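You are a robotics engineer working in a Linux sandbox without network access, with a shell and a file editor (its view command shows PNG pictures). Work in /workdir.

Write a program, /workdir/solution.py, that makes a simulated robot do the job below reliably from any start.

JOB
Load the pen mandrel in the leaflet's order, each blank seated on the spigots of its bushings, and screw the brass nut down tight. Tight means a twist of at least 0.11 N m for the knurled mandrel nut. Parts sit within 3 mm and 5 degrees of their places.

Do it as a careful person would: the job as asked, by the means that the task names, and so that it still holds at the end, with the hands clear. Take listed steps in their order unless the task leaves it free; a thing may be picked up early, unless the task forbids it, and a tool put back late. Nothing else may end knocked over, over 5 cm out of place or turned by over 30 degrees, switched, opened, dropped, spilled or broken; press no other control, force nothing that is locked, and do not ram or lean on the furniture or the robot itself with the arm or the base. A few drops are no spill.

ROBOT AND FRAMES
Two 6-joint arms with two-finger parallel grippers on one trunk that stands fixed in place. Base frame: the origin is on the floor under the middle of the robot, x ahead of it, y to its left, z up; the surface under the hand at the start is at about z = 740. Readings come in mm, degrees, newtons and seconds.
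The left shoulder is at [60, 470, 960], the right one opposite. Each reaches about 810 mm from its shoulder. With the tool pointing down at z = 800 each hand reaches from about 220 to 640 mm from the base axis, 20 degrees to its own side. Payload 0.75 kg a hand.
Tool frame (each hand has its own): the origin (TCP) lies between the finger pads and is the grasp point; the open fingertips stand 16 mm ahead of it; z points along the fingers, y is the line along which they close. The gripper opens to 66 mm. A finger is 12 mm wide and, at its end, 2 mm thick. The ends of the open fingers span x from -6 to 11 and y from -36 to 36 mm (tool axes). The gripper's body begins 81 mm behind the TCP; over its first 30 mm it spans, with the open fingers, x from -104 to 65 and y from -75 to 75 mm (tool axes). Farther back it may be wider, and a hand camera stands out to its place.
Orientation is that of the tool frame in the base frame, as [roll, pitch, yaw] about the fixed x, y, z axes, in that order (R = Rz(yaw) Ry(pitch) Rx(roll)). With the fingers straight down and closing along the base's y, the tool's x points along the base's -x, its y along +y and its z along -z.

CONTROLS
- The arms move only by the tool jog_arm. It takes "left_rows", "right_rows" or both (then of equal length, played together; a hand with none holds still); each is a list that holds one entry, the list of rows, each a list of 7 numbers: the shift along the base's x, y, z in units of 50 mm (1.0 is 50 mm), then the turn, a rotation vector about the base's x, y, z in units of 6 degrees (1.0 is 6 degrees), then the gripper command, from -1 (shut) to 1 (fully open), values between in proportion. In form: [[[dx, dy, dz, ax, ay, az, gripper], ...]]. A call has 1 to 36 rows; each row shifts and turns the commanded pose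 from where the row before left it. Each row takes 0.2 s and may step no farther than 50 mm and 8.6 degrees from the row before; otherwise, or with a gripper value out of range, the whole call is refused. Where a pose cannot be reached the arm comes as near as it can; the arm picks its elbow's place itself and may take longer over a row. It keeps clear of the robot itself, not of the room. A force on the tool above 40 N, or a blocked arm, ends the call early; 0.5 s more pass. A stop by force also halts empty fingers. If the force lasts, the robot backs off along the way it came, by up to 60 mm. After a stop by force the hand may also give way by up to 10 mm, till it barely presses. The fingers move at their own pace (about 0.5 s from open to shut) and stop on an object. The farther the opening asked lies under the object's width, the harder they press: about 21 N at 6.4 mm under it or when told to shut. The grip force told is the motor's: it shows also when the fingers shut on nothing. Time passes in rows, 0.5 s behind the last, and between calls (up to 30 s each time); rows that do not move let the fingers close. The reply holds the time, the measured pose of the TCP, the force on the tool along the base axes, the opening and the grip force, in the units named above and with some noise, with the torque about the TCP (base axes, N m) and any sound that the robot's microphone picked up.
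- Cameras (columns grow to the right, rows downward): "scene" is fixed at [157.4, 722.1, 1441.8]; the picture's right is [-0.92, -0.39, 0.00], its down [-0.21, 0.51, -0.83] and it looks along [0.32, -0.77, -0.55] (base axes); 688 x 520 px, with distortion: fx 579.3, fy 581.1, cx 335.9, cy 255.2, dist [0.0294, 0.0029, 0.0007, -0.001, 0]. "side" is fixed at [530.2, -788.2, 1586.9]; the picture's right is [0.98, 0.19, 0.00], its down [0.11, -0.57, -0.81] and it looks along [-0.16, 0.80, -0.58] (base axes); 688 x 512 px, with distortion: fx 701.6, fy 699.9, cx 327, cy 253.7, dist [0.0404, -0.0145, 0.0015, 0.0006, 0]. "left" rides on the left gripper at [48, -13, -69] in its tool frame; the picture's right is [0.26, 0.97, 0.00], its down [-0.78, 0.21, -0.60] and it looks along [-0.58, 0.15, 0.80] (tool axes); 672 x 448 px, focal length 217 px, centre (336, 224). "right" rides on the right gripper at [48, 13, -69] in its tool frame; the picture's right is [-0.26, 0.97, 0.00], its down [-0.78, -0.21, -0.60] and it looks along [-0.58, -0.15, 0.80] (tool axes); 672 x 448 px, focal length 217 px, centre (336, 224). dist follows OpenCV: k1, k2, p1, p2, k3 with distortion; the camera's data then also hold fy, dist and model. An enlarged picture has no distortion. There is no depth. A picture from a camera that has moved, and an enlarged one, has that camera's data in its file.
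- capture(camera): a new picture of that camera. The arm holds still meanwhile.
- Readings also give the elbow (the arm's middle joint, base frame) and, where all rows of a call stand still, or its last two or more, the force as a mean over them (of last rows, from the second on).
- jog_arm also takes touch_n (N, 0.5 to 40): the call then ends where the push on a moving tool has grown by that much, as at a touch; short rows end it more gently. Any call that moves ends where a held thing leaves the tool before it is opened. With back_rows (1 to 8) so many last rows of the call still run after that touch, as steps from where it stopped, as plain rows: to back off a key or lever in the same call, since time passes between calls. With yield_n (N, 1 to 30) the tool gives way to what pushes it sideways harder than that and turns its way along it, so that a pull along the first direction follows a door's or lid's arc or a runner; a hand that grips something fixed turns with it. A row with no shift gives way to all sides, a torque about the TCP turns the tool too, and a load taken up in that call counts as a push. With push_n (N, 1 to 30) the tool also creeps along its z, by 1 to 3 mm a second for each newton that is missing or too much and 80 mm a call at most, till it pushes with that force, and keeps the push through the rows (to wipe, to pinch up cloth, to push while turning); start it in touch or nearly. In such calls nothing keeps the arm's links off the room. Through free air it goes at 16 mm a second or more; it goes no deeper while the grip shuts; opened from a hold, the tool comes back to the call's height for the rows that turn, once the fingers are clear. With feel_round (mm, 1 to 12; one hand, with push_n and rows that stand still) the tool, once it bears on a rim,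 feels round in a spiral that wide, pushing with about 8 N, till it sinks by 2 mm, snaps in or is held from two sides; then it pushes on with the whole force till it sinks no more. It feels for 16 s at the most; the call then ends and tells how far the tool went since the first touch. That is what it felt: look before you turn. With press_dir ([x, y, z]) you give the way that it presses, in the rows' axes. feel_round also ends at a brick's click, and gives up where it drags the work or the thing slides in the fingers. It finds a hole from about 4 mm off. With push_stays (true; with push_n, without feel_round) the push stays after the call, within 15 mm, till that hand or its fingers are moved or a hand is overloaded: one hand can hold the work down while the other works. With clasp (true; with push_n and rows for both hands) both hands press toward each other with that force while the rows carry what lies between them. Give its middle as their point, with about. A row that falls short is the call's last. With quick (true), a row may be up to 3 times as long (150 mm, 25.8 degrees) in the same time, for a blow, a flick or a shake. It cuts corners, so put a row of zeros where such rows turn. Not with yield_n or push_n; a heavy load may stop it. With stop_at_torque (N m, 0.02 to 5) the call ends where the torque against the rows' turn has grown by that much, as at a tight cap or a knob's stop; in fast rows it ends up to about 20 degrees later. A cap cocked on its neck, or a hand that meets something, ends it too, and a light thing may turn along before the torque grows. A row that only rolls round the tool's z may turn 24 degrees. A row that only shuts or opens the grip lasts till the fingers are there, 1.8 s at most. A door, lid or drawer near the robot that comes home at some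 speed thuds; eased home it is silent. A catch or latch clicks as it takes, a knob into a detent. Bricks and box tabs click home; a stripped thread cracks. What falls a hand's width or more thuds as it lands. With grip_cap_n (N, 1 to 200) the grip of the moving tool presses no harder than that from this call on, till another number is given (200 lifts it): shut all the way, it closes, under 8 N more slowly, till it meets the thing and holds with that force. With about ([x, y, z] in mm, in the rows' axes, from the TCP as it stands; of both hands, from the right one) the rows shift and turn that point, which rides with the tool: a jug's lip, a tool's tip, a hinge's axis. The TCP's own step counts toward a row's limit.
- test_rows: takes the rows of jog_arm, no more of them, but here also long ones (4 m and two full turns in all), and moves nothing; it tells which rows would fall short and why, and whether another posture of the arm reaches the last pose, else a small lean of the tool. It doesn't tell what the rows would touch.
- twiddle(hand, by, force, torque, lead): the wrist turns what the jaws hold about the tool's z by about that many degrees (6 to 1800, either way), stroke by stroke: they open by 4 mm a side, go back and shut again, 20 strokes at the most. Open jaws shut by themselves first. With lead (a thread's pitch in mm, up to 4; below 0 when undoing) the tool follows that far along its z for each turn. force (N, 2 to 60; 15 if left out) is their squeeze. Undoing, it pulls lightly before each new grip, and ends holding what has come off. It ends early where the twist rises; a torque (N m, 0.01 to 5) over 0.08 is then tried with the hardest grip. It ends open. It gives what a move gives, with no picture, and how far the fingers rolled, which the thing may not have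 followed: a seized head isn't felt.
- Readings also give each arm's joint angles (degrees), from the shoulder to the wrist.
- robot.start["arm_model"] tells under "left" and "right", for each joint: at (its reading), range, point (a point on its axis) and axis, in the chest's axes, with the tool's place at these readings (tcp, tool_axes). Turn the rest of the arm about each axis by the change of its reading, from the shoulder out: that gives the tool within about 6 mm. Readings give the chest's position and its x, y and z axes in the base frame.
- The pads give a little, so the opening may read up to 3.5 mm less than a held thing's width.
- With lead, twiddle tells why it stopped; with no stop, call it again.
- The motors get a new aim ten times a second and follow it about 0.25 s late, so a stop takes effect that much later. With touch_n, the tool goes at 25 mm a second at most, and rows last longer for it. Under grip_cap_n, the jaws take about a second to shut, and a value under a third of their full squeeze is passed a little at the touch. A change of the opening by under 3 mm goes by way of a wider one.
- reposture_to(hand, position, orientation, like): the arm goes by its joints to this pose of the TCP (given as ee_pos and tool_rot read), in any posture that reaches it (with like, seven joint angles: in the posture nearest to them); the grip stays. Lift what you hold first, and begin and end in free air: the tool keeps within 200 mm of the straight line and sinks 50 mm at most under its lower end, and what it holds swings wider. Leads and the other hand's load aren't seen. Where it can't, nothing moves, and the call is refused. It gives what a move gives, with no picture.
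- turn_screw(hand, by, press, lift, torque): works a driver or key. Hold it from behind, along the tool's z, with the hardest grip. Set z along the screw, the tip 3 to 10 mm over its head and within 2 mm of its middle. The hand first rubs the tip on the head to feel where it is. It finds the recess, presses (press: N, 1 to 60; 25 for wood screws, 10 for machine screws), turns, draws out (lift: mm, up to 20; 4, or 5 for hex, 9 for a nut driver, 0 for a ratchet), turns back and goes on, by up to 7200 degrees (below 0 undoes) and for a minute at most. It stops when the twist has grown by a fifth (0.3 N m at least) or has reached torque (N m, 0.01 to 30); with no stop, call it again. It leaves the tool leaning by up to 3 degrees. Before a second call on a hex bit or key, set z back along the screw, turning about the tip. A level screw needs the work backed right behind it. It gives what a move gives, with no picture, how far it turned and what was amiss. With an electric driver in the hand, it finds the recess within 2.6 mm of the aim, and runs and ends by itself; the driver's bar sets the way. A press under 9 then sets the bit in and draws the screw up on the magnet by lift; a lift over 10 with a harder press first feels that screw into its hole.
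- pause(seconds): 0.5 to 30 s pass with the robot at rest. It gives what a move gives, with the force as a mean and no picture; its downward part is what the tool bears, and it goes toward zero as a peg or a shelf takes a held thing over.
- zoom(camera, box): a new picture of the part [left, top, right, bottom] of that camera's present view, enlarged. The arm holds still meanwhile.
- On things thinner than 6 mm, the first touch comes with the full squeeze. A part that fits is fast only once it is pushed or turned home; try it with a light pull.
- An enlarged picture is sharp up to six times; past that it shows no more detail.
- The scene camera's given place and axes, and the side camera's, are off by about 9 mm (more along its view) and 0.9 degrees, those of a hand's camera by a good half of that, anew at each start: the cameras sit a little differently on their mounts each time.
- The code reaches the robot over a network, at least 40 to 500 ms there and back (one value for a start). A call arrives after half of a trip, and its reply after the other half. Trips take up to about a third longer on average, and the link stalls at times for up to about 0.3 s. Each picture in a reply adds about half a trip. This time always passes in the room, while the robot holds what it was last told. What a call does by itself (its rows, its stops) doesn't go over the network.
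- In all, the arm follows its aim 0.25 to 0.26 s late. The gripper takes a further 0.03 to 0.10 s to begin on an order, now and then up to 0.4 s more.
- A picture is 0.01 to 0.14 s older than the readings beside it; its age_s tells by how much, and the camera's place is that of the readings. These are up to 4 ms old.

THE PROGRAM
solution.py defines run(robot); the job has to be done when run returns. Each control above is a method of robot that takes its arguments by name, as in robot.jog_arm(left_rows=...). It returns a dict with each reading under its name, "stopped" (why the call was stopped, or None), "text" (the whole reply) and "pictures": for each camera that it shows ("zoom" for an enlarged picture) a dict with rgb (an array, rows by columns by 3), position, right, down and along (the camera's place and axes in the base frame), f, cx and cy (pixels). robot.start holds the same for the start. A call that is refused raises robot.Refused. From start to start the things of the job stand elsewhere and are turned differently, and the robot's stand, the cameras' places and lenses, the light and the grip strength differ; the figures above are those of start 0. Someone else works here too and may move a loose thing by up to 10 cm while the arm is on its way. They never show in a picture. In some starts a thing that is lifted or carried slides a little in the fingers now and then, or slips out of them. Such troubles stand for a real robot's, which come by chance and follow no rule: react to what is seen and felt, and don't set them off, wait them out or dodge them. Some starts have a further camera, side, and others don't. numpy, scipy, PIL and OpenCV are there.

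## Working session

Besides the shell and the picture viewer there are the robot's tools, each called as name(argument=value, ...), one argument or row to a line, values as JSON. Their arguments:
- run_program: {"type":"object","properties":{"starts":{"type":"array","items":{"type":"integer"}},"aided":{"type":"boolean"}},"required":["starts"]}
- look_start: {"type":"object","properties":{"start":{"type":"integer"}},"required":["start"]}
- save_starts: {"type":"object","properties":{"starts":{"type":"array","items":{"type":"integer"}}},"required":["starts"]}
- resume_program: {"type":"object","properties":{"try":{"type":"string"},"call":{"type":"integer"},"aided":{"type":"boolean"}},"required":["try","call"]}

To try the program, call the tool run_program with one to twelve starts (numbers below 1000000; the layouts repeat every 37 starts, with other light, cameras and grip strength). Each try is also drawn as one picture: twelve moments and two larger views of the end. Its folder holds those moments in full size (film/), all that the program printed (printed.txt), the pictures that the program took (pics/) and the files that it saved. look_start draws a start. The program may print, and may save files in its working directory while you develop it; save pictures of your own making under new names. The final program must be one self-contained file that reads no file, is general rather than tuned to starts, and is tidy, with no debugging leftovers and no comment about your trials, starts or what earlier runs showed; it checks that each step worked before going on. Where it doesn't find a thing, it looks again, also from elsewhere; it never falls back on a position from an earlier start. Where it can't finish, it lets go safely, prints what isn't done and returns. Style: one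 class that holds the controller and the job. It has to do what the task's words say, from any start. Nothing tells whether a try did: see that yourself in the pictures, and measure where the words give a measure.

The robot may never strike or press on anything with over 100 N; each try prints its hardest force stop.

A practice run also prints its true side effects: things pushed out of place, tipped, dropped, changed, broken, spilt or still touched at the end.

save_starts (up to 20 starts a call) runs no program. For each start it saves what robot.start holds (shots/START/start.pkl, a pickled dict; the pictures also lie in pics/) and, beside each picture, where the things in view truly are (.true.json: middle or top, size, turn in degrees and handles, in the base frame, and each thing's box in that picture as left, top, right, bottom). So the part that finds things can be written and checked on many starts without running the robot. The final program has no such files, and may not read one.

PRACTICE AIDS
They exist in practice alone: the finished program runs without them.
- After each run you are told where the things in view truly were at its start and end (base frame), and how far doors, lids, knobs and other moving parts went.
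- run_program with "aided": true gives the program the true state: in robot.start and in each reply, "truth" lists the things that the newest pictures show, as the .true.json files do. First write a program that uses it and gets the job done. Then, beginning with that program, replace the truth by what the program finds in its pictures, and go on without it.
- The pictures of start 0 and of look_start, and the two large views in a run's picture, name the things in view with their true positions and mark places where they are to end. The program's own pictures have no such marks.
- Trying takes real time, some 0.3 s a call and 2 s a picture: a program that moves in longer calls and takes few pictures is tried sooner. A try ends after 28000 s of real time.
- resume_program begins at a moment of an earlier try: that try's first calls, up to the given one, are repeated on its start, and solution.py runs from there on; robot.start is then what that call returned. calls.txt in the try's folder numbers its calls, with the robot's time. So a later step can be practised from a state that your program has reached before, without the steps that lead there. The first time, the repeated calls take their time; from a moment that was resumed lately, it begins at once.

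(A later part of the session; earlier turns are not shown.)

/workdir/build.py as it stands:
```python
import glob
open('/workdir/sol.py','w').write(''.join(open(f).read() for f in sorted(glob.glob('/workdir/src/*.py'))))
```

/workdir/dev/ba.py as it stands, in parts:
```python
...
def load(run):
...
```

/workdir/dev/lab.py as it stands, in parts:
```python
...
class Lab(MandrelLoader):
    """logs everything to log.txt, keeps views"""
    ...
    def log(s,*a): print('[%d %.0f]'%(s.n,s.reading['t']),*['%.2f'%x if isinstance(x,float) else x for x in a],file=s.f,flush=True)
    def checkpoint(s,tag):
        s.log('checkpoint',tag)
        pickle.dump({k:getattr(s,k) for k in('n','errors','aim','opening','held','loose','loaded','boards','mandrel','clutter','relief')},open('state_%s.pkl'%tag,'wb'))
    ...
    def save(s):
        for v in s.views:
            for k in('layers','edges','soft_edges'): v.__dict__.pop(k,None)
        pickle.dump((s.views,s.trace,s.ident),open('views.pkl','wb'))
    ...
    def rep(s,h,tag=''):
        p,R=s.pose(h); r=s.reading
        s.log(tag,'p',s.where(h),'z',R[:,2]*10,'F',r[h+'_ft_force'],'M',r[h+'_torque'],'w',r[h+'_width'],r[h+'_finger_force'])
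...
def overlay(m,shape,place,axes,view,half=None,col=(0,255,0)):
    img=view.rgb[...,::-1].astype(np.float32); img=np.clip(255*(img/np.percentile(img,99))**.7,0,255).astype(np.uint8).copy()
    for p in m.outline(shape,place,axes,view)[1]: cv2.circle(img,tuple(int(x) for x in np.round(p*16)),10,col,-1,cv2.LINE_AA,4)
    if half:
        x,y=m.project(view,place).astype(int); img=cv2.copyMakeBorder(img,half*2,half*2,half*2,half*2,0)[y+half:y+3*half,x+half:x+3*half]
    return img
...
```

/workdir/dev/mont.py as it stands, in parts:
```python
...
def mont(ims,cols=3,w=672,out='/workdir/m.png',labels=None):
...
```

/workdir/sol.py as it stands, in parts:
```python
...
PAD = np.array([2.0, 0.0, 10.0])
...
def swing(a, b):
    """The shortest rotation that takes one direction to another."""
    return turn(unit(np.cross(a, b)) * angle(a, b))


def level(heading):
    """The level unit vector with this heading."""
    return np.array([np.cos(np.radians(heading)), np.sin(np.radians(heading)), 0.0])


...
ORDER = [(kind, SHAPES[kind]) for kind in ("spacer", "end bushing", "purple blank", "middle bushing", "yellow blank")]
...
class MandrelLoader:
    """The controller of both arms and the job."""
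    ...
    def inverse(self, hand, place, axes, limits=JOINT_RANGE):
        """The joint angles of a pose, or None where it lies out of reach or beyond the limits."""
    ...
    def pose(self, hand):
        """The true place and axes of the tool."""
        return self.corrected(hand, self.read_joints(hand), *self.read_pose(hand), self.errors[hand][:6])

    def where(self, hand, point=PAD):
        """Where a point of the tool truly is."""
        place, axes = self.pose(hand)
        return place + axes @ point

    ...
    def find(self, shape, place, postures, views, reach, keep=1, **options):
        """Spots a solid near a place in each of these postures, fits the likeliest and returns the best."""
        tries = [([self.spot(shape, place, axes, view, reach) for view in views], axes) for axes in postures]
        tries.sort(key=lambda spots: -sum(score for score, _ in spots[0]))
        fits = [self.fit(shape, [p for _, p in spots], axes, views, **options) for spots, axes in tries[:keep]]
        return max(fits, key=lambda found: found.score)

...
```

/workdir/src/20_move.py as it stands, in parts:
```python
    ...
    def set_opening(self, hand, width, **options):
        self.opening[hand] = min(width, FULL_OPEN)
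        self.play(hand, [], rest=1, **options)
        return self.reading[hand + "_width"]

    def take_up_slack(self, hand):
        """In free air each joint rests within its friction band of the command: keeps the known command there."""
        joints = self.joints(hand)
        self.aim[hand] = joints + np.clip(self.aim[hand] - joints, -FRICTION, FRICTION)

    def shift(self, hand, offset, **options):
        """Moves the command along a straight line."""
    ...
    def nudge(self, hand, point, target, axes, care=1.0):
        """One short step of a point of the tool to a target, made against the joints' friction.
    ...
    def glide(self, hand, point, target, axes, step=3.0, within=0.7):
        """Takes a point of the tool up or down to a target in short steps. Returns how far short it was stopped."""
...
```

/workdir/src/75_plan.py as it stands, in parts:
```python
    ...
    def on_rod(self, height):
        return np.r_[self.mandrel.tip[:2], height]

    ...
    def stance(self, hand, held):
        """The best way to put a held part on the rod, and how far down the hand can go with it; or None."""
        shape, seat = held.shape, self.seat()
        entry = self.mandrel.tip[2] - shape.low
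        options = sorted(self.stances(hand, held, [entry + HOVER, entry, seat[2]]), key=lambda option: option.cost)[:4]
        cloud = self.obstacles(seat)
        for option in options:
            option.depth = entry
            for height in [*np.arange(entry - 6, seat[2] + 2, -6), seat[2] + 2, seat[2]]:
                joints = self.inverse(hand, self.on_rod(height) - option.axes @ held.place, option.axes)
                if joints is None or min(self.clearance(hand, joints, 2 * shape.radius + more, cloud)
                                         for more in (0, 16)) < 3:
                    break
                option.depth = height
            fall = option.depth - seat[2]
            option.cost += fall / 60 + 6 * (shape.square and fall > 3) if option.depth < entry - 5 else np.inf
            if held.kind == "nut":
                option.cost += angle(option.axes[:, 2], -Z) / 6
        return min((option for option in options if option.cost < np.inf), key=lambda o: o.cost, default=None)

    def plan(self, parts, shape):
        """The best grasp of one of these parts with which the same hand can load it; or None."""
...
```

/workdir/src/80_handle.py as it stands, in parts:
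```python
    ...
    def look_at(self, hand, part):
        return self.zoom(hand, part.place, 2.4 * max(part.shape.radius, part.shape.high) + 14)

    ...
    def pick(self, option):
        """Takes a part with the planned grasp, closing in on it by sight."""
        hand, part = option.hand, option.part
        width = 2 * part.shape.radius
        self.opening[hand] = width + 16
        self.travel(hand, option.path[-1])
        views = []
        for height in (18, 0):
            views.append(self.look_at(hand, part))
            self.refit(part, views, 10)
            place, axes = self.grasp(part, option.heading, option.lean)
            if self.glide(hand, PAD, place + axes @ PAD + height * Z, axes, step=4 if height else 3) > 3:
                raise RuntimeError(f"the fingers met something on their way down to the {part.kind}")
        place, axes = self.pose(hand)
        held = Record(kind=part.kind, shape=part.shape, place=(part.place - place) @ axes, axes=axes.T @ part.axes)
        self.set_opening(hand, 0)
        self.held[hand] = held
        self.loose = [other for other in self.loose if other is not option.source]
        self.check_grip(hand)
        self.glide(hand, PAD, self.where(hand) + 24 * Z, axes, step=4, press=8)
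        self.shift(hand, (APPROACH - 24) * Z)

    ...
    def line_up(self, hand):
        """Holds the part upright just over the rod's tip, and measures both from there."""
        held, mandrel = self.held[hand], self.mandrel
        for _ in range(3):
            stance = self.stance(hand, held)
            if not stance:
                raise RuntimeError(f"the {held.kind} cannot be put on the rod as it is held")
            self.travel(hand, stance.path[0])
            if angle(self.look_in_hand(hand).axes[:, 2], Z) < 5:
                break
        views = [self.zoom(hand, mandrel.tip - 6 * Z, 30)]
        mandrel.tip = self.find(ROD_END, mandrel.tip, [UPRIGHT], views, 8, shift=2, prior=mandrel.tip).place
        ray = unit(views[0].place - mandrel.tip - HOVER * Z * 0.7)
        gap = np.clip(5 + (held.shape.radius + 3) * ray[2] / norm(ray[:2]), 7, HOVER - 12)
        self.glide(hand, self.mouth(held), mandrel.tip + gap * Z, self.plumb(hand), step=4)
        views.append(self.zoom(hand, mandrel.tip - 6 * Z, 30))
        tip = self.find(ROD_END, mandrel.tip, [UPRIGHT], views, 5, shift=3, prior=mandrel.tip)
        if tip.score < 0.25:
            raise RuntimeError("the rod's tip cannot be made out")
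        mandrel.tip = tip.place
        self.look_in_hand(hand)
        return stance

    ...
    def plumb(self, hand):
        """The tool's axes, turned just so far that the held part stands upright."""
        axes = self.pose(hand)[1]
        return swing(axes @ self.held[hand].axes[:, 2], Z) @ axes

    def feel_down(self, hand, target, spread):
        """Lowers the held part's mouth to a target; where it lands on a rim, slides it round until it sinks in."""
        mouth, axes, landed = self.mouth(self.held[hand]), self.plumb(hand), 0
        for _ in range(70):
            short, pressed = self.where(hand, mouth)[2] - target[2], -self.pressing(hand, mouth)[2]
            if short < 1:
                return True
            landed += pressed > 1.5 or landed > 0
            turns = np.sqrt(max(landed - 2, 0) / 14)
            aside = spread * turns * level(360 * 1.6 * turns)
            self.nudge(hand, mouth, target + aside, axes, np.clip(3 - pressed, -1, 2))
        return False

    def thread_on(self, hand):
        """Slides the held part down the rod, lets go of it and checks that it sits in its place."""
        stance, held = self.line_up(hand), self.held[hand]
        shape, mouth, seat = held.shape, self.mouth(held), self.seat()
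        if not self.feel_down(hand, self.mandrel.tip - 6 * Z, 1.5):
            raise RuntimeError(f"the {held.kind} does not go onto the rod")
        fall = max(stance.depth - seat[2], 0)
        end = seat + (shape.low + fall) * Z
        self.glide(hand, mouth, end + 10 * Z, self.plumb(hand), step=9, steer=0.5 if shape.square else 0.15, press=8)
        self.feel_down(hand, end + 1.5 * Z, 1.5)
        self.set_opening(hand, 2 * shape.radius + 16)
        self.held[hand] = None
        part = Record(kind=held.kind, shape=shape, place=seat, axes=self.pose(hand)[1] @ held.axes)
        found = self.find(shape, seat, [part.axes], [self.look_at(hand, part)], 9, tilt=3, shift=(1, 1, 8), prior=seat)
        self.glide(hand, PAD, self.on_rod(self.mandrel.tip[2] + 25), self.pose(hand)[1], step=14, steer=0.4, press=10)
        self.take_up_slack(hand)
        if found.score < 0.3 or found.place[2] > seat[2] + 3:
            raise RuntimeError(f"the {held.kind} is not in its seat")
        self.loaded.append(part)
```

```bash
cd /workdir; cat dev/lab.py; cat solution.py; cat dev/tr.py; cat dev/mont.py; ls runs; ls dev
```

```text
import sys,os,pickle,time; sys.path[:0]=['/workdir','/workdir/dev']
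from sol import *
np.set_printoptions(precision=1,suppress=True,linewidth=200)
isp=lambda t:any(w in t['name'] for w in('spacer','bushing','blank','washer','mandrel nut'))
class Lab(MandrelLoader):
    """logs everything to log.txt, keeps views"""
    def __init__(s,robot,state=None):
        s.views=[]; s.n=0; s.f=open('log.txt','w'); s.trace=[]; s.ident=[]
        if 'right' not in robot.start.get('pictures',{}) or 'left' not in robot.start['pictures']:
            st=dict(robot.pause(seconds=.5)); st['pictures']={h:robot.capture(camera=h)['pictures'][h] for h in HANDS}; robot.start=st
        super().__init__(robot); s.truth=robot.start.get('truth'); s.views=[]
        if state:
            d=pickle.load(open(state,'rb')); s.n=d.pop('n'); s.__dict__.update(d)
            for p in s.loose: p.shape=SHAPES[p.kind]; s.upright(p)
    def log(s,*a): print('[%d %.0f]'%(s.n,s.reading['t']),*['%.2f'%x if isinstance(x,float) else x for x in a],file=s.f,flush=True)
    def checkpoint(s,tag):
        s.log('checkpoint',tag)
        pickle.dump({k:getattr(s,k) for k in('n','errors','aim','opening','held','loose','loaded','boards','mandrel','clutter','relief')},open('state_%s.pkl'%tag,'wb'))
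    def call(s,name,**kw):
        r=super().call(name,**kw); s.n+=1
        if r.get('truth'): s.truth=r['truth']
        if 'left_ee_pos' in r: s.trace.append(dict(n=s.n,t=r['t'],name=name,**{h:(s.aim[h].copy(),s.joints(h),s.where(h),r[h+'_ft_force'],r[h+'_torque'],r[h+'_width']) for h in HANDS}))
        x=[l for l in r['text'].split('\n') if l and not l.startswith(('left_','right_','chest','t:','taken')) and 'joints allow' not in l and 'stops so far' not in l and 'times; it has' not in l]
        if x: s.log(name,str(x)[:300])
        return r
    def view_of(s,h,p):
        v=super().view_of(h,p); v.call=s.n; s.views.append(v); return v
    def save(s):
        for v in s.views:
            for k in('layers','edges','soft_edges'): v.__dict__.pop(k,None)
        pickle.dump((s.views,s.trace,s.ident),open('views.pkl','wb'))
    def identify(s,blob,views):
        r=super().identify(blob,views); s.ident.append((blob,views)); r.sort(key=lambda p:-p.merit)
        s.log('blob',blob.colour,float(blob.strength),blob.place,*['%s %.2f g%.0f z%.1f'%(p.kind[:3],p.score,p.gap,p.axes[2,2]) for p in r[:4]]); return r
    def rep(s,h,tag=''):
        p,R=s.pose(h); r=s.reading
        s.log(tag,'p',s.where(h),'z',R[:,2]*10,'F',r[h+'_ft_force'],'M',r[h+'_torque'],'w',r[h+'_width'],r[h+'_finger_force'])
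def offline(state):
    m=MandrelLoader.__new__(MandrelLoader); m.__dict__.update(pickle.load(open(state,'rb'))); return m
def overlay(m,shape,place,axes,view,half=None,col=(0,255,0)):
    img=view.rgb[...,::-1].astype(np.float32); img=np.clip(255*(img/np.percentile(img,99))**.7,0,255).astype(np.uint8).copy()
    for p in m.outline(shape,place,axes,view)[1]: cv2.circle(img,tuple(int(x) for x in np.round(p*16)),10,col,-1,cv2.LINE_AA,4)
    if half:
        x,y=m.project(view,place).astype(int); img=cv2.copyMakeBorder(img,half*2,half*2,half*2,half*2,0)[y+half:y+3*half,x+half:x+3*half]
    return img
def _find(s,shape,place,postures,views,reach,**o):
    r=MandrelLoader.find(s,shape,place,postures,views,reach,**o)
    if 'prior' in o:
        s.fits=getattr(s,'fits',[])+[(r,views,place,postures,reach,o)]; h=views[0].hand; p,R=s.pose(h)
        s.log('  fit',sys._getframe(1).f_code.co_name,len(views),'sc',float(r.score),'sz%.1f'%(100*r.size),'d',r.place-place,'tilt%.1f'%min(angle(r.axes[:,2],Z),angle(r.axes[:,2],-Z)),'tool',(r.place-p)@R)
    return r
def _glide(s,h,point,target,axes,**o):
    n=s.n; r=MandrelLoader.glide(s,h,point,target,axes,**o); s.log('  glide',s.n-n,'err',s.where(h,point)-target,'tilt%.1f'%norm(turn_of(axes@s.pose(h)[1].T))); return r
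def _feel(s,h,target,spread):
    n=s.n; s.path=[]; r=MandrelLoader.feel_down(s,h,target,spread); m=s.mouth(s.held[h]); s.log('  feel',r,s.n-n,'err',s.where(h,m)-target,'F',s.reading[h+'_ft_force']); return r
def _nudge(s,h,point,target,axes,*a,**k):
    p0=s.where(h,point); MandrelLoader.nudge(s,h,point,target,axes,*a,**k); c=s.creep[h]
    s.trace[-1].update(err=s.where(h,point)-target,asked=target-p0,hand=h,way=c.way.copy(),pos=s.where(h,point),tilt=turn_of(axes@s.pose(h)[1].T))
def _save(s,old=Lab.save):
    old(s); pickle.dump(getattr(s,'fits',[]),open('fits.pkl','wb'))
Lab.find,Lab.glide,Lab.feel_down,Lab.nudge,Lab.save=_find,_glide,_feel,_nudge,_save
import sys; sys.path.insert(0,'/workdir/dev')
from lab import *
def run(robot):
    m=Lab(robot,'/workdir/runs/018_start12/state_survey.pkl')
    try:
        for h,p,hd,ln in [('left',(260,300,800),-100,20),('left',(500,200,810),-20,35),('left',(330,-60,830),-50,30),('left',(440,160,950),-30,35),('left',(480,100,950),-20,60),('left',(380,170,950),-30,0),('right',(440,-60,950),40,35),('right',(480,-130,800),10,35)]:
            p=np.array(p,float); R=attitude(hd,ln)
            m.travel(h,m.inverse(h,p+45*Z-R@PAD,R)); n=m.n
            m.glide(h,PAD,p+[2,-2,14],R,step=4); m.glide(h,PAD,p+[1,-1,0],R); m.glide(h,PAD,p+[1,-1,-6],R,step=2)
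            m.log(n,' '.join('%.1f'%norm(t['err'][:2]) for t in m.trace if t['n']>n))
    except RuntimeError as e: m.log('TROUBLE',e)
    finally: m.save()
from lab import *
V,T,_=pickle.load(open('/workdir/runs/%s/views.pkl'%sys.argv[1],'rb')); a,b=int(sys.argv[2]),int(sys.argv[3]); last=None
I=lambda x:' '.join('%d'%v for v in np.round(x))
for t in T:
    if 'hand' in t and a<=t['n']<=b:
        aim,q,p,F,M,w=t[t['hand']]
        print(t['n'],'ask',I(t['asked']*10),'| e',I(t['err']*10),'|',''.join('-0+'[int(x)+1] for x in t['way']),'lag',I((aim-q)*100),'| dq',I((q-last)*100) if last is not None else I(q),*(['| F',I(F),'z%.1f'%t['pos'][2]] if len(sys.argv)>4 else [])); last=q
import sys,cv2,numpy as np,glob
def mont(ims,cols=3,w=672,out='/workdir/m.png',labels=None):
    o=[]
    h=max(int(i.shape[0]*w/i.shape[1]) for i in ims)
    for k,i in enumerate(ims):
        i=cv2.resize(i,(w,int(i.shape[0]*w/i.shape[1])),interpolation=cv2.INTER_AREA if w<i.shape[1] else cv2.INTER_CUBIC)
        i=cv2.copyMakeBorder(i,0,h-i.shape[0],0,0,0)
        if labels: cv2.putText(i,str(labels[k]),(4,16),0,0.55,(0,255,255),1,cv2.LINE_AA)
        o.append(i)
    while len(o)%cols: o.append(o[0]*0)
    cv2.imwrite(out,np.vstack([np.hstack(o[i:i+cols]) for i in range(0,len(o),cols)]))
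if __name__=='__main__':
    cols=int(sys.argv[1]); w=int(sys.argv[2]); fs=sys.argv[3:]
    mont([cv2.imread(f) for f in fs],cols,w,labels=[f.split('/')[-1][:-4] for f in fs])
003_start4
004_start12
005_start12
006_start12
006_start49
007_start12
008_start12
009_start12
010_start12
011_start12
012_start12
013_start12
014_start12
015_start12
016_start4
016_start49
016_start86
017_start0
017_start11
017_start17
017_start18
017_start19
017_start2
017_start20
017_start31
017_start34
017_start36
017_start4
017_start9
018_start12
018_start4
019_start12
020_start12
021_start12
022_start12
__pycache__
ba.py
ba2.py
base.py
eng.py
fitkin.py
fric.py
fric2.py
lab.py
mont.py
plot.py
sc.py
t1.py
t10.py
t11.py
t12.py
t13.py
t14.py
t15.py
t2.py
t3.py
t4.py
t5.py
t6.py
t7.py
t8.py
t9.py
t_cal.py
tr.py
```

View /workdir/start0/pics/000_side.png

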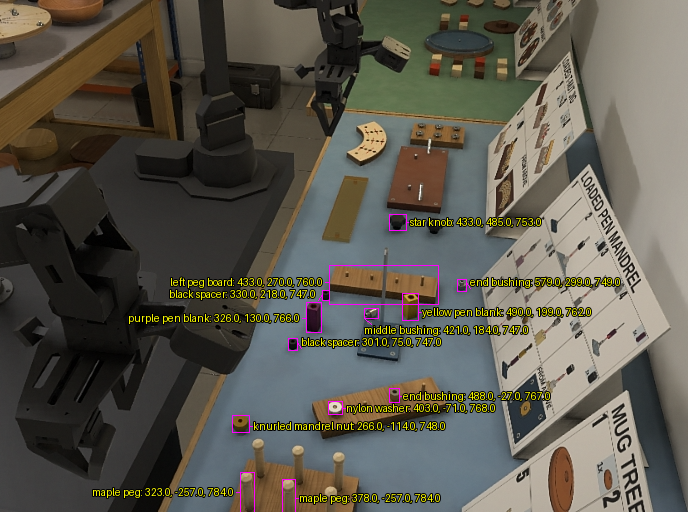

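```bash
cd /workdir; python3 dev/tr.py 022_start12 1 200 | cut -c1-150 | head -70; cat runs/022_start12/log.txt | cut -c1-170 | head -40
```

```text
79 ask -23 -21 -40 | e 11 17 6 | -+0+-- lag -101 69 22 47 -47 -39 | dq -25 -6 142 -30 43 97
80 ask -11 -17 -40 | e 8 7 -14 | -+0+-0 lag -79 33 14 57 6 -51 | dq -53 110 7 -1 -100 36
81 ask -8 -7 -40 | e -13 -18 -12 | -++--+ lag -13 45 23 46 28 -32 | dq -73 78 60 -101 -152 80
82 ask 13 18 -40 | e 0 -4 -1 | 0+0+-- lag -19 60 14 63 -10 -45 | dq 1 76 7 26 -88 -10
83 ask 0 4 -40 | e 6 -13 9 | 0+0--+ lag -13 70 17 8 -13 41 | dq -4 79 -3 -59 -59 28
84 ask -6 13 -40 | e -2 0 5 | 0+0+-+ lag -9 71 16 25 -31 21 | dq -4 72 1 32 -20 61
85 ask 2 0 -40 | e -4 -8 -1 | 0+0--+ lag -13 44 20 10 -38 -19 | dq 3 106 -5 -84 -43 100
86 ask 4 8 -40 | e 9 6 10 | 00+--+ lag -16 22 74 -85 -41 77 | dq 3 2 82 -64 -189 4
87 ask -9 -6 -40 | e 13 -2 5 | 0+0--+ lag -14 81 3 -7 32 57 | dq -2 76 17 -107 -88 76
88 ask -13 2 -35 | e -14 2 5 | 0+0--+ lag -13 70 3 -51 -67 74 | dq 0 71 1 -17 30 45
89 ask 14 -2 -14 | e -1 -2 12 | 0+0--+ lag -8 88 0 -43 -41 102 | dq -5 3 3 -22 -48 5
90 ask 1 2 -18 | e -3 -2 15 | 0+0--+ lag -7 111 0 -42 -50 121 | dq -1 7 0 -4 1 -5
91 ask 3 2 -15 | e -15 6 -11 | 0+00-+ lag -6 73 -1 -26 -57 55 | dq -1 56 0 12 -2 73
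92 ask 15 -6 11 | e -11 -3 -9 | 000--+ lag -13 22 -1 -13 -74 -22 | dq 8 3 0 -59 -6 104
93 ask 11 3 9 | e 5 8 -5 | +00-0+ lag 5 20 -4 0 -24 28 | dq 74 1 4 -85 14 56
94 ask -5 -8 5 | e -29 10 -2 | 000-++ lag 19 19 0 -100 -59 116 | dq -2 2 -5 31 98 -9
95 ask 29 -10 2 | e 2 12 -3 | 000--+ lag 14 24 1 -100 -26 119 | dq 3 -5 -1 1 -77 0
96 ask -2 -12 3 | e 4 2 -1 | 000-0+ lag 17 18 5 -72 -7 92 | dq -3 6 -4 -39 -3 39
97 ask -14 8 -30 | e 16 1 5 | 0+000+ lag 19 73 5 -29 32 68 | dq -1 52 -1 15 -39 40
98 ask -16 -1 -30 | e 6 10 4 | 0+0-0+ lag 18 77 3 -86 25 104 | dq -1 55 2 8 -15 11
99 ask -6 -10 -30 | e 8 2 14 | 00+--+ lag 11 20 74 -62 -49 19 | dq 6 4 70 -194 -127 142
100 ask -8 -2 -30 | e 13 -1 -10 | 0+0--+ lag 14 40 14 9 39 29 | dq -3 91 7 -94 -86 89
101 ask -13 1 -22 | e 3 8 1 | 0+0-0+ lag 16 75 3 -64 20 88 | dq -2 35 11 8 -19 26
102 ask -3 -8 -10 | e -2 11 -12 | 0+0--+ lag 12 37 3 -75 -17 59 | dq 4 53 0 -32 -16 67
103 ask 2 -11 12 | e 9 -6 -12 | 000-0+ lag 14 16 -4 24 33 -13 | dq -2 9 7 -118 -43 113
104 ask -9 6 12 | e -7 18 -19 | 000+++ lag 15 16 0 -81 6 86 | dq -1 0 -4 150 41 -35
105 ask 7 -18 19 | e 5 0 -14 | 000--+ lag 19 19 -6 -28 2 80 | dq -4 -3 7 -109 -40 -5
106 ask -5 0 -20 | e -8 -1 13 | -00+-- lag -34 21 -3 7 -49 56 | dq -67 -2 -4 130 -21 -148
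107 ask 8 1 -20 | e -7 -6 9 | 0+0--+ lag -3 80 -5 -36 -47 74 | dq -14 25 3 -35 -36 -3
108 ask 7 6 -19 | e -10 -8 -2 | 0+00-+ lag -1 46 1 21 -53 -28 | dq -3 54 -6 -35 -18 108
109 ask 10 8 -7 | e -6 -6 6 | 000+-- lag 0 25 1 59 -50 -51 | dq -1 0 0 12 -13 -11
110 ask 6 6 -6 | e 16 -1 3 | 000+-- lag 4 28 -1 52 7 8 | dq -3 -4 1 20 -65 -78
111 ask -16 1 -3 | e -20 -6 9 | 000+++ lag 3 29 -5 65 -29 -50 | dq 1 -5 4 -16 97 100
112 ask 20 6 -9 | e 10 -1 2 | 000+-- lag 0 18 -5 68 4 -32 | dq 3 7 0 -1 -86 -41
113 ask -10 1 -2 | e 5 4 1 | 000++- lag -2 16 -1 32 32 40 | dq 2 2 -4 35 19 -86
115 ask 19 -57 -40 | e -18 5 -100 | 0+00-- lag 12 -58 24 -35 -12 46 | dq -891 1902 -3754 6767 -1283 -14836
116 ask 21 -16 -40 | e 9 -7 -6 | 0+0+-- lag 14 36 38 -45 -9 25 | dq -2 97 -17 261 -136 -153
117 ask -9 7 -38 | e -4 12 -17 | 0+000- lag 11 43 32 42 -59 -98 | dq 3 59 -12 -39 49 5
118 ask 4 -12 1 | e -6 -3 2 | 000--- lag 14 26 19 7 -29 -44 | dq -3 -1 2 -51 -33 -37
119 ask -4 13 -30 | e 10 5 17 | 0+0++- lag 15 78 12 -95 27 59 | dq -1 17 7 186 13 -125
120 ask -10 -5 -30 | e -2 5 -2 | 0+0--0 lag 16 63 11 -38 -44 -13 | dq -1 33 1 -53 -2 14
121 ask 2 -5 -30 | e 5 -4 5 | 0+0+-- lag 16 60 22 40 -34 -43 | dq 0 44 -11 47 -45 -42
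122 ask -5 4 -30 | e 8 -8 11 | 0+0+-- lag 17 68 18 -18 4 -3 | dq -1 28 2 73 -36 -68
123 ask -8 8 -30 | e -7 8 4 | 0+0++- lag 20 75 17 68 -19 -59 | dq -3 18 2 -26 52 -11
124 ask 7 -8 -19 | e -9 -7 -5 | 0+0+-- lag 32 55 18 32 -39 -32 | dq -15 38 -1 93 -42 -75
125 ask 9 7 -3 | e -8 -5 3 | 000+0- lag 24 22 21 75 -26 -89 | dq -7 3 -3 59 16 -46
126 ask 8 5 -3 | e -9 -8 4 | 000+0- lag 21 22 23 119 -14 -151 | dq -4 0 -2 0 4 -3
127 ask 9 8 -4 | e 3 -3 11 | 000++- lag 18 25 12 -33 46 6 | dq -1 -3 8 180 -13 -186
128 ask -3 3 -11 | e -11 1 1 | 000-+- lag 20 23 14 50 9 -76 | dq -3 2 -1 -109 34 -3
129 ask 11 -1 -1 | e -4 -9 9 | 000+-- lag 17 24 20 122 -18 -205 | dq 1 -1 -6 10 -26 108
130 ask 4 9 -9 | e -6 -8 8 | 000++- lag 15 26 13 103 49 -150 | dq 1 -2 6 -4 -7 -4
131 ask 6 8 -8 | e -12 -8 4 | 000++- lag 21 23 17 161 23 -190 | dq -6 2 -4 -36 22 23
132 ask 12 8 -20 | e -3 -46 24 | +0++-0 lag 83 22 77 40 -6 -35 | dq 19 1 53 66 -235 20
133 ask 3 46 -20 | e -18 -14 -7 | +0++-- lag 80 24 27 -31 -5 -54 | dq 25 -2 69 77 -51 -5
134 ask 18 14 -20 | e -18 -3 2 | +0++-- lag 46 20 59 267 -49 -268 | dq 60 4 49 -221 -147 208
135 ask 18 3 -16 | e -17 -4 17 | 000+-- lag 21 21 23 194 -39 -184 | dq -4 0 -2 27 6 20
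136 ask 17 4 -17 | e -16 -4 17 | 000+0- lag 12 20 20 254 0 -279 | dq 5 0 1 -30 -10 74
137 ask 16 4 -17 | e -15 -4 18 | 000+0- lag 12 22 14 181 12 -194 | dq 1 -1 6 42 -13 -25
138 ask 15 4 -18 | e -14 -4 18 | 000+0- lag 12 20 17 212 8 -223 | dq 0 2 -3 -2 2 3
140 ask 12 -26 -40 | e -7 9 -49 | 0+0+-- lag -20 18 19 91 -31 -96 | dq -3105 729 -2987 -2313 2617 2210
141 ask 7 -9 -40 | e 0 -3 -14 | 0+0+-- lag -17 43 23 67 -11 -78 | dq 0 67 -4 26 -71 -30
142 ask 0 3 -40 | e 8 -17 26 | 0+0+-- lag -13 76 24 3 18 -17 | dq -4 26 -4 41 -56 -50
143 ask -8 17 -40 | e -3 1 6 | 0+0-+- lag -18 68 26 1 8 6 | dq 5 25 -5 -49 58 -60
144 ask 3 -1 -40 | e -4 6 -17 | 0+0+-+ lag -13 48 18 27 -37 -31 | dq -4 57 3 26 -19 99
145 ask 4 -6 -40 | e 7 -17 30 | 00++-- lag -16 23 99 51 -40 -57 | dq 3 2 63 45 -186 -49
146 ask -7 17 -40 | e 8 -17 31 | 00++-- lag -17 23 103 45 -50 -71 | dq 1 0 27 14 -47 -7
147 ask -8 17 -35 | e 6 -14 18 | 00++-- lag -16 15 112 38 -47 -71 | dq -1 8 21 12 -28 -15
148 ask -6 14 -23 | e 3 2 -9 | 00++-- lag -18 21 37 4 51 -16 | dq 3 -6 87 41 -96 -79
149 ask -13 8 -30 | e -12 0 -3 | 00+--+ lag -17 22 44 18 -22 13 | dq 0 -1 64 -75 -60 37
150 ask 12 0 -30 | e -13 7 -23 | 0+0+-- lag -15 52 0 68 -14 -89 | dq -2 47 21 32 -46 32
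[96 169]   glide 18 err [ 0.4  0.2 -0.1] tilt0.8
[105 176]   glide 9 err [ 0.5  0.  -1.4] tilt0.5
[113 183]   glide 8 err [0.5 0.4 0.1] tilt1.1
[113 183] 78 2.1 1.1 2.2 0.4 1.4 0.2 0.9 1.1 1.3 1.5 0.2 0.4 1.6 1.1 0.9 3.1 1.2 0.5 1.6 1.2 0.8 1.3 0.9 1.1 1.1 1.9 0.5 0.8 1.0 1.3 0.8 1.6 2.1 1.0 0.7
[118 193]   glide 4 err [-0.6 -0.3  0.2] tilt1.2
[131 204]   glide 13 err [-1.2 -0.8  0.4] tilt2.0
[138 210]   glide 7 err [-1.4 -0.4  2.5] tilt2.3
[138 210] 114 1.9 1.1 1.3 0.7 1.1 0.6 0.7 1.1 1.1 1.1 1.0 1.2 0.4 1.1 1.0 1.0 1.5 4.6 2.3 1.8 1.8 1.7 1.5 1.4
[148 223]   glide 9 err [0.3 0.2 0.2] tilt0.8
[153 228]   glide 5 err [-0.5  0.4  0.5] tilt0.6
[159 233]   glide 6 err [-0.   0.4 -0.9] tilt0.5
[159 233] 139 1.2 0.3 1.9 0.3 0.7 1.8 1.9 1.5 0.4 1.2 1.5 1.0 1.5 0.7 0.5 0.5 1.0 1.0 1.0 0.4
[176 251]   glide 16 err [1.1 1.4 0.1] tilt1.6
[181 256]   glide 5 err [0.4 0.  1. ] tilt0.7
[184 258]   glide 3 err [-0.5  0.5  0.1] tilt0.9
[184 258] 160 0.4 0.4 0.8 2.4 0.7 1.0 0.4 0.3 0.7 0.3 0.8 0.7 0.8 1.8 2.0 1.8 2.3 0.4 1.1 0.6 0.4 1.0 1.4 0.7
[195 270]   glide 10 err [0.2 0.1 0.6] tilt1.8
[200 275]   glide 5 err [ 0.1  0.3 -0.5] tilt2.4
[206 280]   glide 6 err [-0.2  0.5 -0.9] tilt2.8
[206 280] 185 0.7 0.6 0.6 1.0 0.3 0.8 1.2 1.3 0.4 0.2 1.8 0.7 1.1 0.5 0.3 1.3 0.3 2.2 2.5 1.0 0.6
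[220 296]   glide 13 err [0.2 0.6 0.3] tilt0.8
[233 307]   glide 13 err [-0.4  1.  -0.1] tilt0.8
[240 313]   glide 7 err [-0.2 -0.3  0.1] tilt0.9
[240 313] 207 0.4 1.8 1.8 2.0 0.9 0.7 0.6 1.0 0.7 0.9 1.0 1.1 0.6 1.1 0.9 1.4 0.5 0.4 1.3 1.8 0.9 2.9 1.9 1.8 1.0 1.1 2.1 1.7 1.4 1.0 2.0 1.2 0.4
[252 331]   glide 10 err [ 0.4 -0.1  0.1] tilt0.5
[256 334]   glide 4 err [ 0.3 -0.6 -0.4] tilt0.6
[259 337]   glide 3 err [-0.5 -0.4 -0.4] tilt0.4
[259 337] 242 1.2 0.5 0.6 1.0 0.4 1.1 0.8 1.2 1.4 0.4 1.1 2.6 1.6 0.7 0.7 1.2 0.6
[274 352]   glide 14 err [-0.4 -0.1 -0.4] tilt0.6
[287 363]   glide 13 err [-1.4 -0.6 -3.3] tilt1.6
[296 371]   glide 9 err [ 0.2 -0.6 -0.6] tilt3.2
[296 371] 260 1.6 0.3 1.5 0.3 0.2 0.5 0.2 1.1 1.8 0.7 1.1 1.5 1.0 0.4 1.6 1.3 0.2 1.2 2.1 2.1 1.5 2.1 1.2 1.4 1.5 1.2 1.5 0.6 2.0 1.0 0.9 1.7 0.8 0.8 2.8 0.6
```

```bash
cd /workdir; python3 - <<'E'
import re
p='src/80_handle.py'; s=open(p).read()
s=s.replace('''        self.glide(hand, PAD, self.where(hand) + 24 * Z, axes, step=4, press=8)
''','''        self.glide(hand, PAD, self.where(hand) + 24 * Z, axes, step=5, within=3)
''')
s=s.replace('''        held = Record(kind=part.kind, shape=part.shape, place=(part.place - place) @ axes, axes=axes.T @ part.axes)
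        self.set_opening(hand, 0)
        self.held[hand] = held
''','''        self.held[hand] = Record(kind=part.kind, shape=part.shape, place=(part.place - place) @ axes * [1, 0, 1],
                                 axes=axes.T @ part.axes)
        self.set_opening(hand, 0)
''')
s=s.replace("step=4 if height else 3) > 3:","step=5 if height else 3,\n                          within=2.5 if height else 0.9) > 3:")
i=s.index('    def feel_down')
s=s[:i]+'''    def feel_down(self, hand, target, spread):
        """Lowers the held part's mouth to a target; where it lands on a rim, slides it round until it sinks in."""
        mouth, axes, stalls = self.mouth(self.held[hand]), self.plumb(hand), 0
        while stalls < 45:
            height = self.where(hand, mouth)[2]
            if height < target[2] + 1:
                return True
            turns = np.sqrt(max(stalls - 3, 0) / 14)
            aside = spread * turns * level(360 * 1.6 * turns)
            self.nudge(hand, mouth, np.r_[(target + aside)[:2], height - 2], axes)
            stalls += 1 if self.where(hand, mouth)[2] > height - 0.6 else 0.2
        return False

    def thread_on(self, hand):
        """Slides the held part down the rod, lets go of it and checks that it sits in its place."""
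        stance, held = self.line_up(hand), self.held[hand]
        shape, mouth, seat = held.shape, self.mouth(held), self.seat()
        if not self.feel_down(hand, self.mandrel.tip - 7 * Z, 1.5):
            raise RuntimeError(f"the {held.kind} does not go onto the rod")
        fall = max(stance.depth - seat[2], 0)
        end = seat + (shape.low + fall) * Z
        self.glide(hand, mouth, end + 10 * Z, self.plumb(hand), step=9, within=3)
        self.feel_down(hand, end + 1.5 * Z, 1.5)
        self.set_opening(hand, 2 * shape.radius + 16)
        self.held[hand] = None
        part = Record(kind=held.kind, shape=shape, place=seat, axes=self.pose(hand)[1] @ held.axes)
        part.axes = swing(part.axes[:, 2], Z) @ part.axes
        found = self.find(shape, seat, [part.axes], [self.look_at(hand, part)], 9, tilt=3, shift=(1, 1, 8), prior=seat)
        self.shift(hand, (self.mandrel.tip[2] + 25 - self.where(hand)[2]) * Z)
        self.take_up_slack(hand)
        if found.score < 0.3 or found.place[2] > seat[2] + 3:
            raise RuntimeError(f"the {held.kind} is not in its seat")
        self.loaded.append(part)
'''
s=s.replace("self.plumb(hand), step=4)\n        views.append","self.plumb(hand), step=4, within=1.2)\n        views.append")
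open(p,'w').write(s)
p='src/75_plan.py'; s=open(p).read()
s=s.replace("joints = self.inverse(hand, self.on_rod(height) - option.axes @ held.place, option.axes)","joints = self.inverse(hand, self.on_rod(height) - option.axes @ (held.place * [1, 0, 1]), option.axes)")
open(p,'w').write(s)
E
python3 build.py
cat > solution.py <<'E'
import sys; sys.path.insert(0,'/workdir/dev')
from lab import *
def run(robot):
    m=Lab(robot,'/workdir/runs/018_start12/state_survey.pkl')
    try:
        while len(m.loaded)<3:
            kind,shape=ORDER[len(m.loaded)]
            o=m.plan([p for p in m.loose if p.kind==kind],shape); m.log('PLAN',kind,o.hand,o.heading,o.lean,float(o.cost))
            m.pick(o); m.rep(o.hand,'picked'); m.thread_on(o.hand); m.checkpoint('p%d'%len(m.loaded))
    except RuntimeError as e: m.log('TROUBLE',e)
    finally: m.save()
E
```

```text
(no output)
```

resume_program(
  try="018_start12",
  call=77,
)

```text
start 12: the program ran to its end; ended at 223 s after 79 calls; force stops 0; side effects: none; picture: runs/023_start12/film.png
truly, at the start (base frame, mm): black spacer middle [237.0, 337.0, 747.0], turned 49.0 degrees; end bushing middle [440.0, 340.0, 749.0], turned 84.0 degrees; purple pen blank middle [420.0, 39.0, 766.0], turned -43.0 degrees; middle bushing middle [344.0, 54.0, 752.0], turned -23.0 degrees; yellow pen blank middle [328.0, 208.0, 762.0], turned 137.0 degrees; end bushing middle [407.0, -30.0, 767.0], turned -90.0 degrees; black spacer middle [346.0, -78.0, 747.0], turned -5.0 degrees; nylon washer middle [311.0, -30.0, 768.0], turned -90.0 degrees; knurled mandrel nut middle [403.0, -112.0, 748.0], turned -109.0 degrees; maple peg middle [273.0, -203.0, 784.0], turned -90.0 degrees; maple peg middle [328.0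, -203.0, 784.0], turned -90.0 degrees; maple peg middle [383.0, -203.0, 784.0], turned -90.0 degrees; right peg board middle [383.0, -30.0, 760.0], turned -90.0 degrees; left peg board middle [383.0, 270.0, 760.0], turned -90.0 degrees; maple peg middle [273.0, -257.0, 784.0], turned -90.0 degrees; maple peg middle [328.0, -257.0, 784.0], turned -90.0 degrees
truly, at the end (base frame, mm): black spacer middle [398.0, 120.0, 777.0], turned 66.0 degrees; end bushing middle [440.0, 340.0, 749.0], turned 84.0 degrees; purple pen blank middle [420.0, 39.0, 766.0], turned -43.0 degrees; middle bushing middle [344.0, 54.0, 752.0], turned -23.0 degrees; yellow pen blank middle [328.0, 208.0, 762.0], turned 137.0 degrees; end bushing middle [407.0, -30.0, 767.0], turned -90.0 degrees; black spacer middle [346.0, -78.0, 747.0], turned -5.0 degrees; nylon washer middle [311.0, -30.0, 768.0], turned -90.0 degrees; knurled mandrel nut middle [403.0, -112.0, 748.0], turned -109.0 degrees; left peg board middle [383.0, 270.0, 760.0], turned -90.0 degrees; right peg board middle [383.0, -30.0, 760.0], turned -90.0 degrees; leaflet middle [660.0, 169.0, 873.0], turned -89.0 degrees; mug tree post middle [363.0, -580.0, 862.0], turned -90.0 degrees; maple peg middle [383.0, -203.0, 784.0], turned -90.0 degrees; maple peg middle [328.0, -203.0, 784.0], turned -90.0 degrees; mug tree foot middle [348.0, -400.0, 751.0], turned -90.0 degrees
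/workdir/sol.py:317: RuntimeWarning: divide by zero encountered in scalar divide
  aside = miss[:2] * min(1, 6 / norm(miss[:2]))
```

```bash
cd /workdir; cat runs/023_start12/log.txt | cut -c1-170 | head -70
```

```text
[77 148] PLAN spacer left 240 30 1.71
[79 156]   fit refit 1 sc 0.83 sz0.1 d [0.3 0.1 0.4] tilt0.3 tool [31.6 -5.5 63.5]
[87 163]   glide 8 err [-0.5  0.2  2.1] tilt0.7
[88 163]   fit refit 2 sc 0.83 sz-0.0 d [ 0.3  0.1 -0.1] tilt0.3 tool [13.7  1.  29.9]
[99 173]   glide 11 err [ 0.5 -0.1  0.3] tilt1.0
[105 179]   glide 5 err [-1.   0.6 -1.8] tilt1.1
[106 180] picked p [237.7 336.8 797.7] z [-2.5 -4.3 -8.7] F [-0.9, -0.5, -4.9] M [0.01, -0.11, 0.01] w 13.40 30.20
[108 184]   fit look_in_hand 1 sc 0.84 sz-0.1 d [ 1.5 -0.9  0.4] tilt0.9 tool [ 2.7  1.6 13. ]
[109 184]   fit line_up 1 sc 0.69 sz-1.9 d [-0.3 -0.3 -3.2] tilt0.0 tool [21.  -5.4 55.8]
[114 189]   glide 5 err [ 0.2 -0.9 -4.5] tilt1.5
[115 189]   fit line_up 2 sc 0.71 sz-0.9 d [-0.1 -0.9 -1.1] tilt0.0 tool [11.2  1.6 28.1]
[116 189]   fit look_in_hand 1 sc 0.84 sz0.0 d [-0.1  0.1 -0.2] tilt1.4 tool [ 2.8  1.5 13.1]
[133 204]   feel True 17 err [-0.   1.4  0.9] F [2.7, -1.7, 1.5]
[144 214]   glide 11 err [0.4 1.2 2. ] tilt1.3
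[150 219]   feel True 6 err [0.5 0.6 0.8] F [0.4, 2.1, 4.6]
[152 220]   fit thread_on 1 sc 0.61 sz0.8 d [0.  0.4 3.4] tilt0.4 tool [32.9  3.3 60.1]
[153 222] TROUBLE the spacer is not in its seat
```

```bash
cd /workdir; cat > dev/vf.py <<'E'
from lab import *
from mont import mont
run=sys.argv[1]; F=pickle.load(open('/workdir/runs/%s/fits.pkl'%run,'rb')); m=MandrelLoader.__new__(MandrelLoader)
sel=[int(x) for x in sys.argv[2:]] or range(len(F)); ims=[];lab=[]
for i in sel:
    r,views=F[i][:2]; v=views[-1]; ims.append(overlay(m,r.shape,r.place,r.axes,v)); lab.append('%d c%d %.2f z%.1f'%(i,v.call,r.score,r.place[2]))
mont(ims,3,448,labels=lab)
E
cd dev; python3 vf.py 023_start12 1 2 3 4 5 6; python3 - <<'E'
from lab import *
d=pickle.load(open('/workdir/runs/018_start12/state_survey.pkl','rb')); print(d['mandrel'].collar,d['mandrel'].tip); print([(p.kind,p.place) for p in d['loose']]); print(d['errors'])
F=pickle.load(open('/workdir/runs/023_start12/fits.pkl','rb'))
for f in F: print(f[0].place)
E
```

```text
[398.7 118.3 770.1] [398.7 118.3 943.1]
[('yellow blank', array([328.5, 206.4, 762.7])), ('purple blank', array([420. ,  37.5, 767.7])), ('spacer', array([346.3, -79.5, 748.6])), ('spacer', array([238. , 336.1, 746. ])), ('washer', array([311.4, -31.6, 769.7])), ('nut', array([ 403.1, -113.1,  749.8])), ('end bushing', array([407.1, -31.6, 768.5])), ('end bushing', array([441.4, 338.6, 749.5])), ('middle bushing', array([344.4,  52.5, 753.6]))]
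{'left': array([ 0.4, -0.1, -0.1, -1.5,  0.2, -2.1, -1.6, -1.5, -1.8,  0.6, -0.3, -0.2]), 'right': array([ 0.1, -0.1, -0.4, -0.4,  1. ,  1.1, -1.9,  0.3, -1.3, -0.1,  0.2,  0.1])}
[238.3 336.2 746.5]
[238.7 336.3 746.4]
[405.8 121.3 986.3]
[398.3 118.  939.9]
[398.2 117.1 938.8]
[398.6 117.3 956. ]
[398.2 117.4 776.2]
```

View /workdir/m.png

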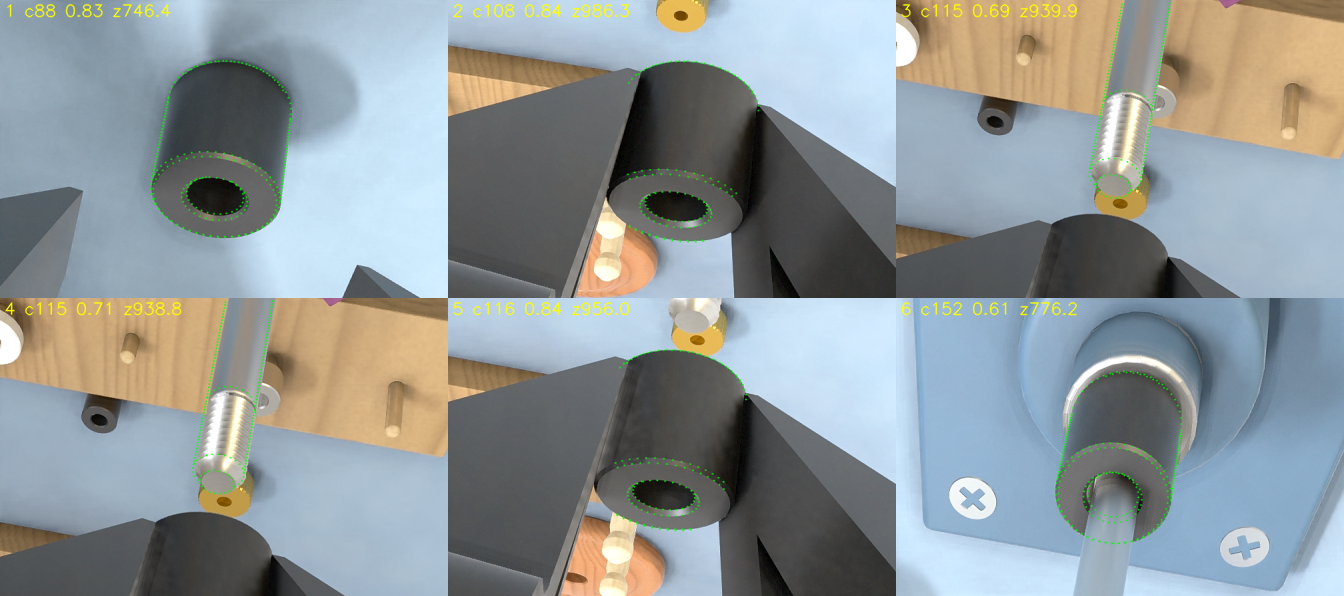

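```bash
cd /workdir; python3 dev/tr.py 023_start12 117 150 F | cut -c1-150 | head -40
```

```text
117 ask -3 -2 -20 | e 5 2 -33 | 0+000+ lag -11 22 16 -22 -6 68 | dq -35 19 89 -31 64 76 | F -3 2 1 z943.7
118 ask -5 -2 -20 | e -10 -10 -8 | 0+0-++ lag -8 41 20 1 9 -12 | dq -3 45 -4 -47 25 141 | F -2 0 2 z940.9
119 ask 10 10 -20 | e -7 -8 14 | 0+0+-+ lag 0 83 5 54 -11 24 | dq -8 -6 15 25 -28 39 | F 1 0 7 z940.2
120 ask 7 8 -20 | e -3 -9 20 | 00++-- lag 28 42 77 -15 -31 29 | dq -28 -17 8 71 -44 -78 | F 5 -2 6 z940.3
121 ask 3 9 -20 | e -3 -9 20 | 00++-- lag 18 28 97 52 -59 -45 | dq -1 -3 4 1 -6 -10 | F 3 -1 5 z940.3
122 ask 3 9 -20 | e -1 -10 20 | 000+0- lag 26 35 8 64 18 -31 | dq -8 -10 13 17 -28 -41 | F 3 -2 4 z940.2
123 ask 0 12 -20 | e 1 -12 19 | 00++-0 lag 18 33 67 80 -29 -26 | dq -1 -8 16 1 -21 10 | F 4 -3 7 z940.1
124 ask -5 8 -20 | e 5 -8 20 | 00+0-- lag 20 47 51 20 -3 -25 | dq -3 -22 37 -6 -50 -21 | F 5 -3 6 z940.1
125 ask -2 3 -20 | e 3 -5 20 | 00+--0 lag 8 31 72 -9 -45 -9 | dq 9 -6 19 -35 -22 -6 | F 5 -2 7 z940.2
126 ask 2 4 -20 | e -2 -4 20 | 00+0-0 lag 11 44 72 -7 -29 2 | dq -3 -19 33 -7 -44 -11 | F 5 -4 8 z940.2
127 ask 6 7 -20 | e -7 -7 20 | 00++-0 lag 18 58 31 56 -2 -2 | dq -7 -33 54 -4 -73 4 | F 5 -4 8 z940.2
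128 ask 9 12 -20 | e -7 -12 20 | 00++-- lag 32 45 54 51 -21 -45 | dq -15 -20 25 33 -46 -27 | F 4 -3 7 z940.1
129 ask 6 17 -20 | e -6 -16 20 | 00++-- lag 30 54 33 62 12 -54 | dq -13 -30 41 24 -62 -36 | F 6 -5 6 z940.2
130 ask 2 20 -20 | e -10 9 9 | 000++- lag 22 37 9 23 10 -32 | dq -5 -12 12 88 33 -72 | F 1 -1 1 z939.1
131 ask 9 -8 -20 | e -8 7 -5 | 00+--- lag 16 24 45 -43 -39 -26 | dq 1 1 56 -27 -80 -35 | F 3 -2 1 z936.6
132 ask 7 -7 -20 | e -5 11 6 | 00+--+ lag 16 29 63 -66 -63 53 | dq 1 -5 35 -2 -46 -3 | F 2 -2 2 z935.2
133 ask 4 -10 -20 | e -2 2 -5 | 00+--+ lag 15 15 56 -50 -36 26 | dq 0 10 46 -46 -76 46 | F 3 -2 2 z932.7
134 ask 0 -14 -90 | e 5 12 12 | 0+0--+ lag 17 99 -8 -70 10 47 | dq -2 80 29 -14 -66 6 | F 0 1 3 z924.9
135 ask -5 -12 -90 | e -2 15 -12 | 0++--+ lag 3 62 27 -41 -22 -7 | dq 14 100 55 -69 -61 112 | F 1 0 3 z914.7
136 ask 2 -15 -90 | e -2 15 -15 | 0++--+ lag -9 50 44 -43 -40 52 | dq 12 111 44 -65 -73 66 | F 1 1 3 z904.1
137 ask 2 -15 -90 | e 2 12 -1 | 0++--+ lag -13 62 57 -65 -42 51 | dq 4 92 44 -53 -92 117 | F -1 2 4 z895.0
138 ask -2 -12 -90 | e 5 12 14 | 00+--+ lag -18 24 78 -67 -62 77 | dq 5 1 186 -133 -270 81 | F 0 2 2 z887.5
139 ask -5 -12 -90 | e 4 11 13 | 0+0--+ lag -25 91 0 -43 -12 30 | dq 7 90 21 -56 -47 149 | F 0 2 5 z879.8
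140 ask -4 -11 -90 | e 3 11 0 | 0+0--+ lag -26 76 -25 -33 -3 12 | dq 9 104 25 -64 -62 145 | F 0 3 4 z870.8
141 ask -3 -11 -90 | e -1 12 -19 | 0++--+ lag -34 47 30 -5 -15 14 | dq 17 123 43 -108 -82 136 | F 1 0 3 z859.9
142 ask 1 -12 -90 | e -1 16 -6 | -+++-+ lag -55 66 34 27 -26 40 | dq -32 81 50 34 -144 51 | F 2 0 3 z850.3
143 ask 1 -16 -90 | e 4 12 2 | 0+0--+ lag -26 73 8 -48 -20 9 | dq 9 111 13 -77 -75 137 | F -1 4 3 z841.4
144 ask -4 -12 -58 | e 4 12 -5 | 0+0--+ lag -19 67 -5 -63 -8 80 | dq 2 76 13 -47 -56 44 | F -1 3 4 z835.1
145 ask -4 -12 -20 | e 5 9 0 | 0+0--+ lag -35 63 -14 -16 -26 15 | dq 17 31 9 -76 -13 127 | F -2 6 5 z833.1
146 ask -5 -9 -20 | e 6 8 13 | 0+0--+ lag -33 73 -8 -34 -51 24 | dq 16 20 -6 -50 19 97 | F -2 4 6 z832.3
147 ask -6 -8 -20 | e 0 8 0 | 0+0-0+ lag -35 62 -19 -3 -16 36 | dq 18 31 10 -76 6 67 | F -1 3 3 z830.3
148 ask 0 -8 -20 | e 0 12 -1 | 0+0--+ lag -30 61 -18 -43 -47 74 | dq 12 30 0 -29 2 44 | F -2 4 2 z828.2
149 ask 0 -12 -20 | e 4 8 11 | 0+0--+ lag -28 85 -43 -15 -20 -3 | dq 11 8 25 -73 -35 135 | F 0 2 3 z827.2
150 ask -4 -8 -20 | e 5 6 2 | 0+0--+ lag -24 85 -26 -32 -21 49 | dq 7 26 5 -44 -15 41 | F 0 2 5 z825.5
```

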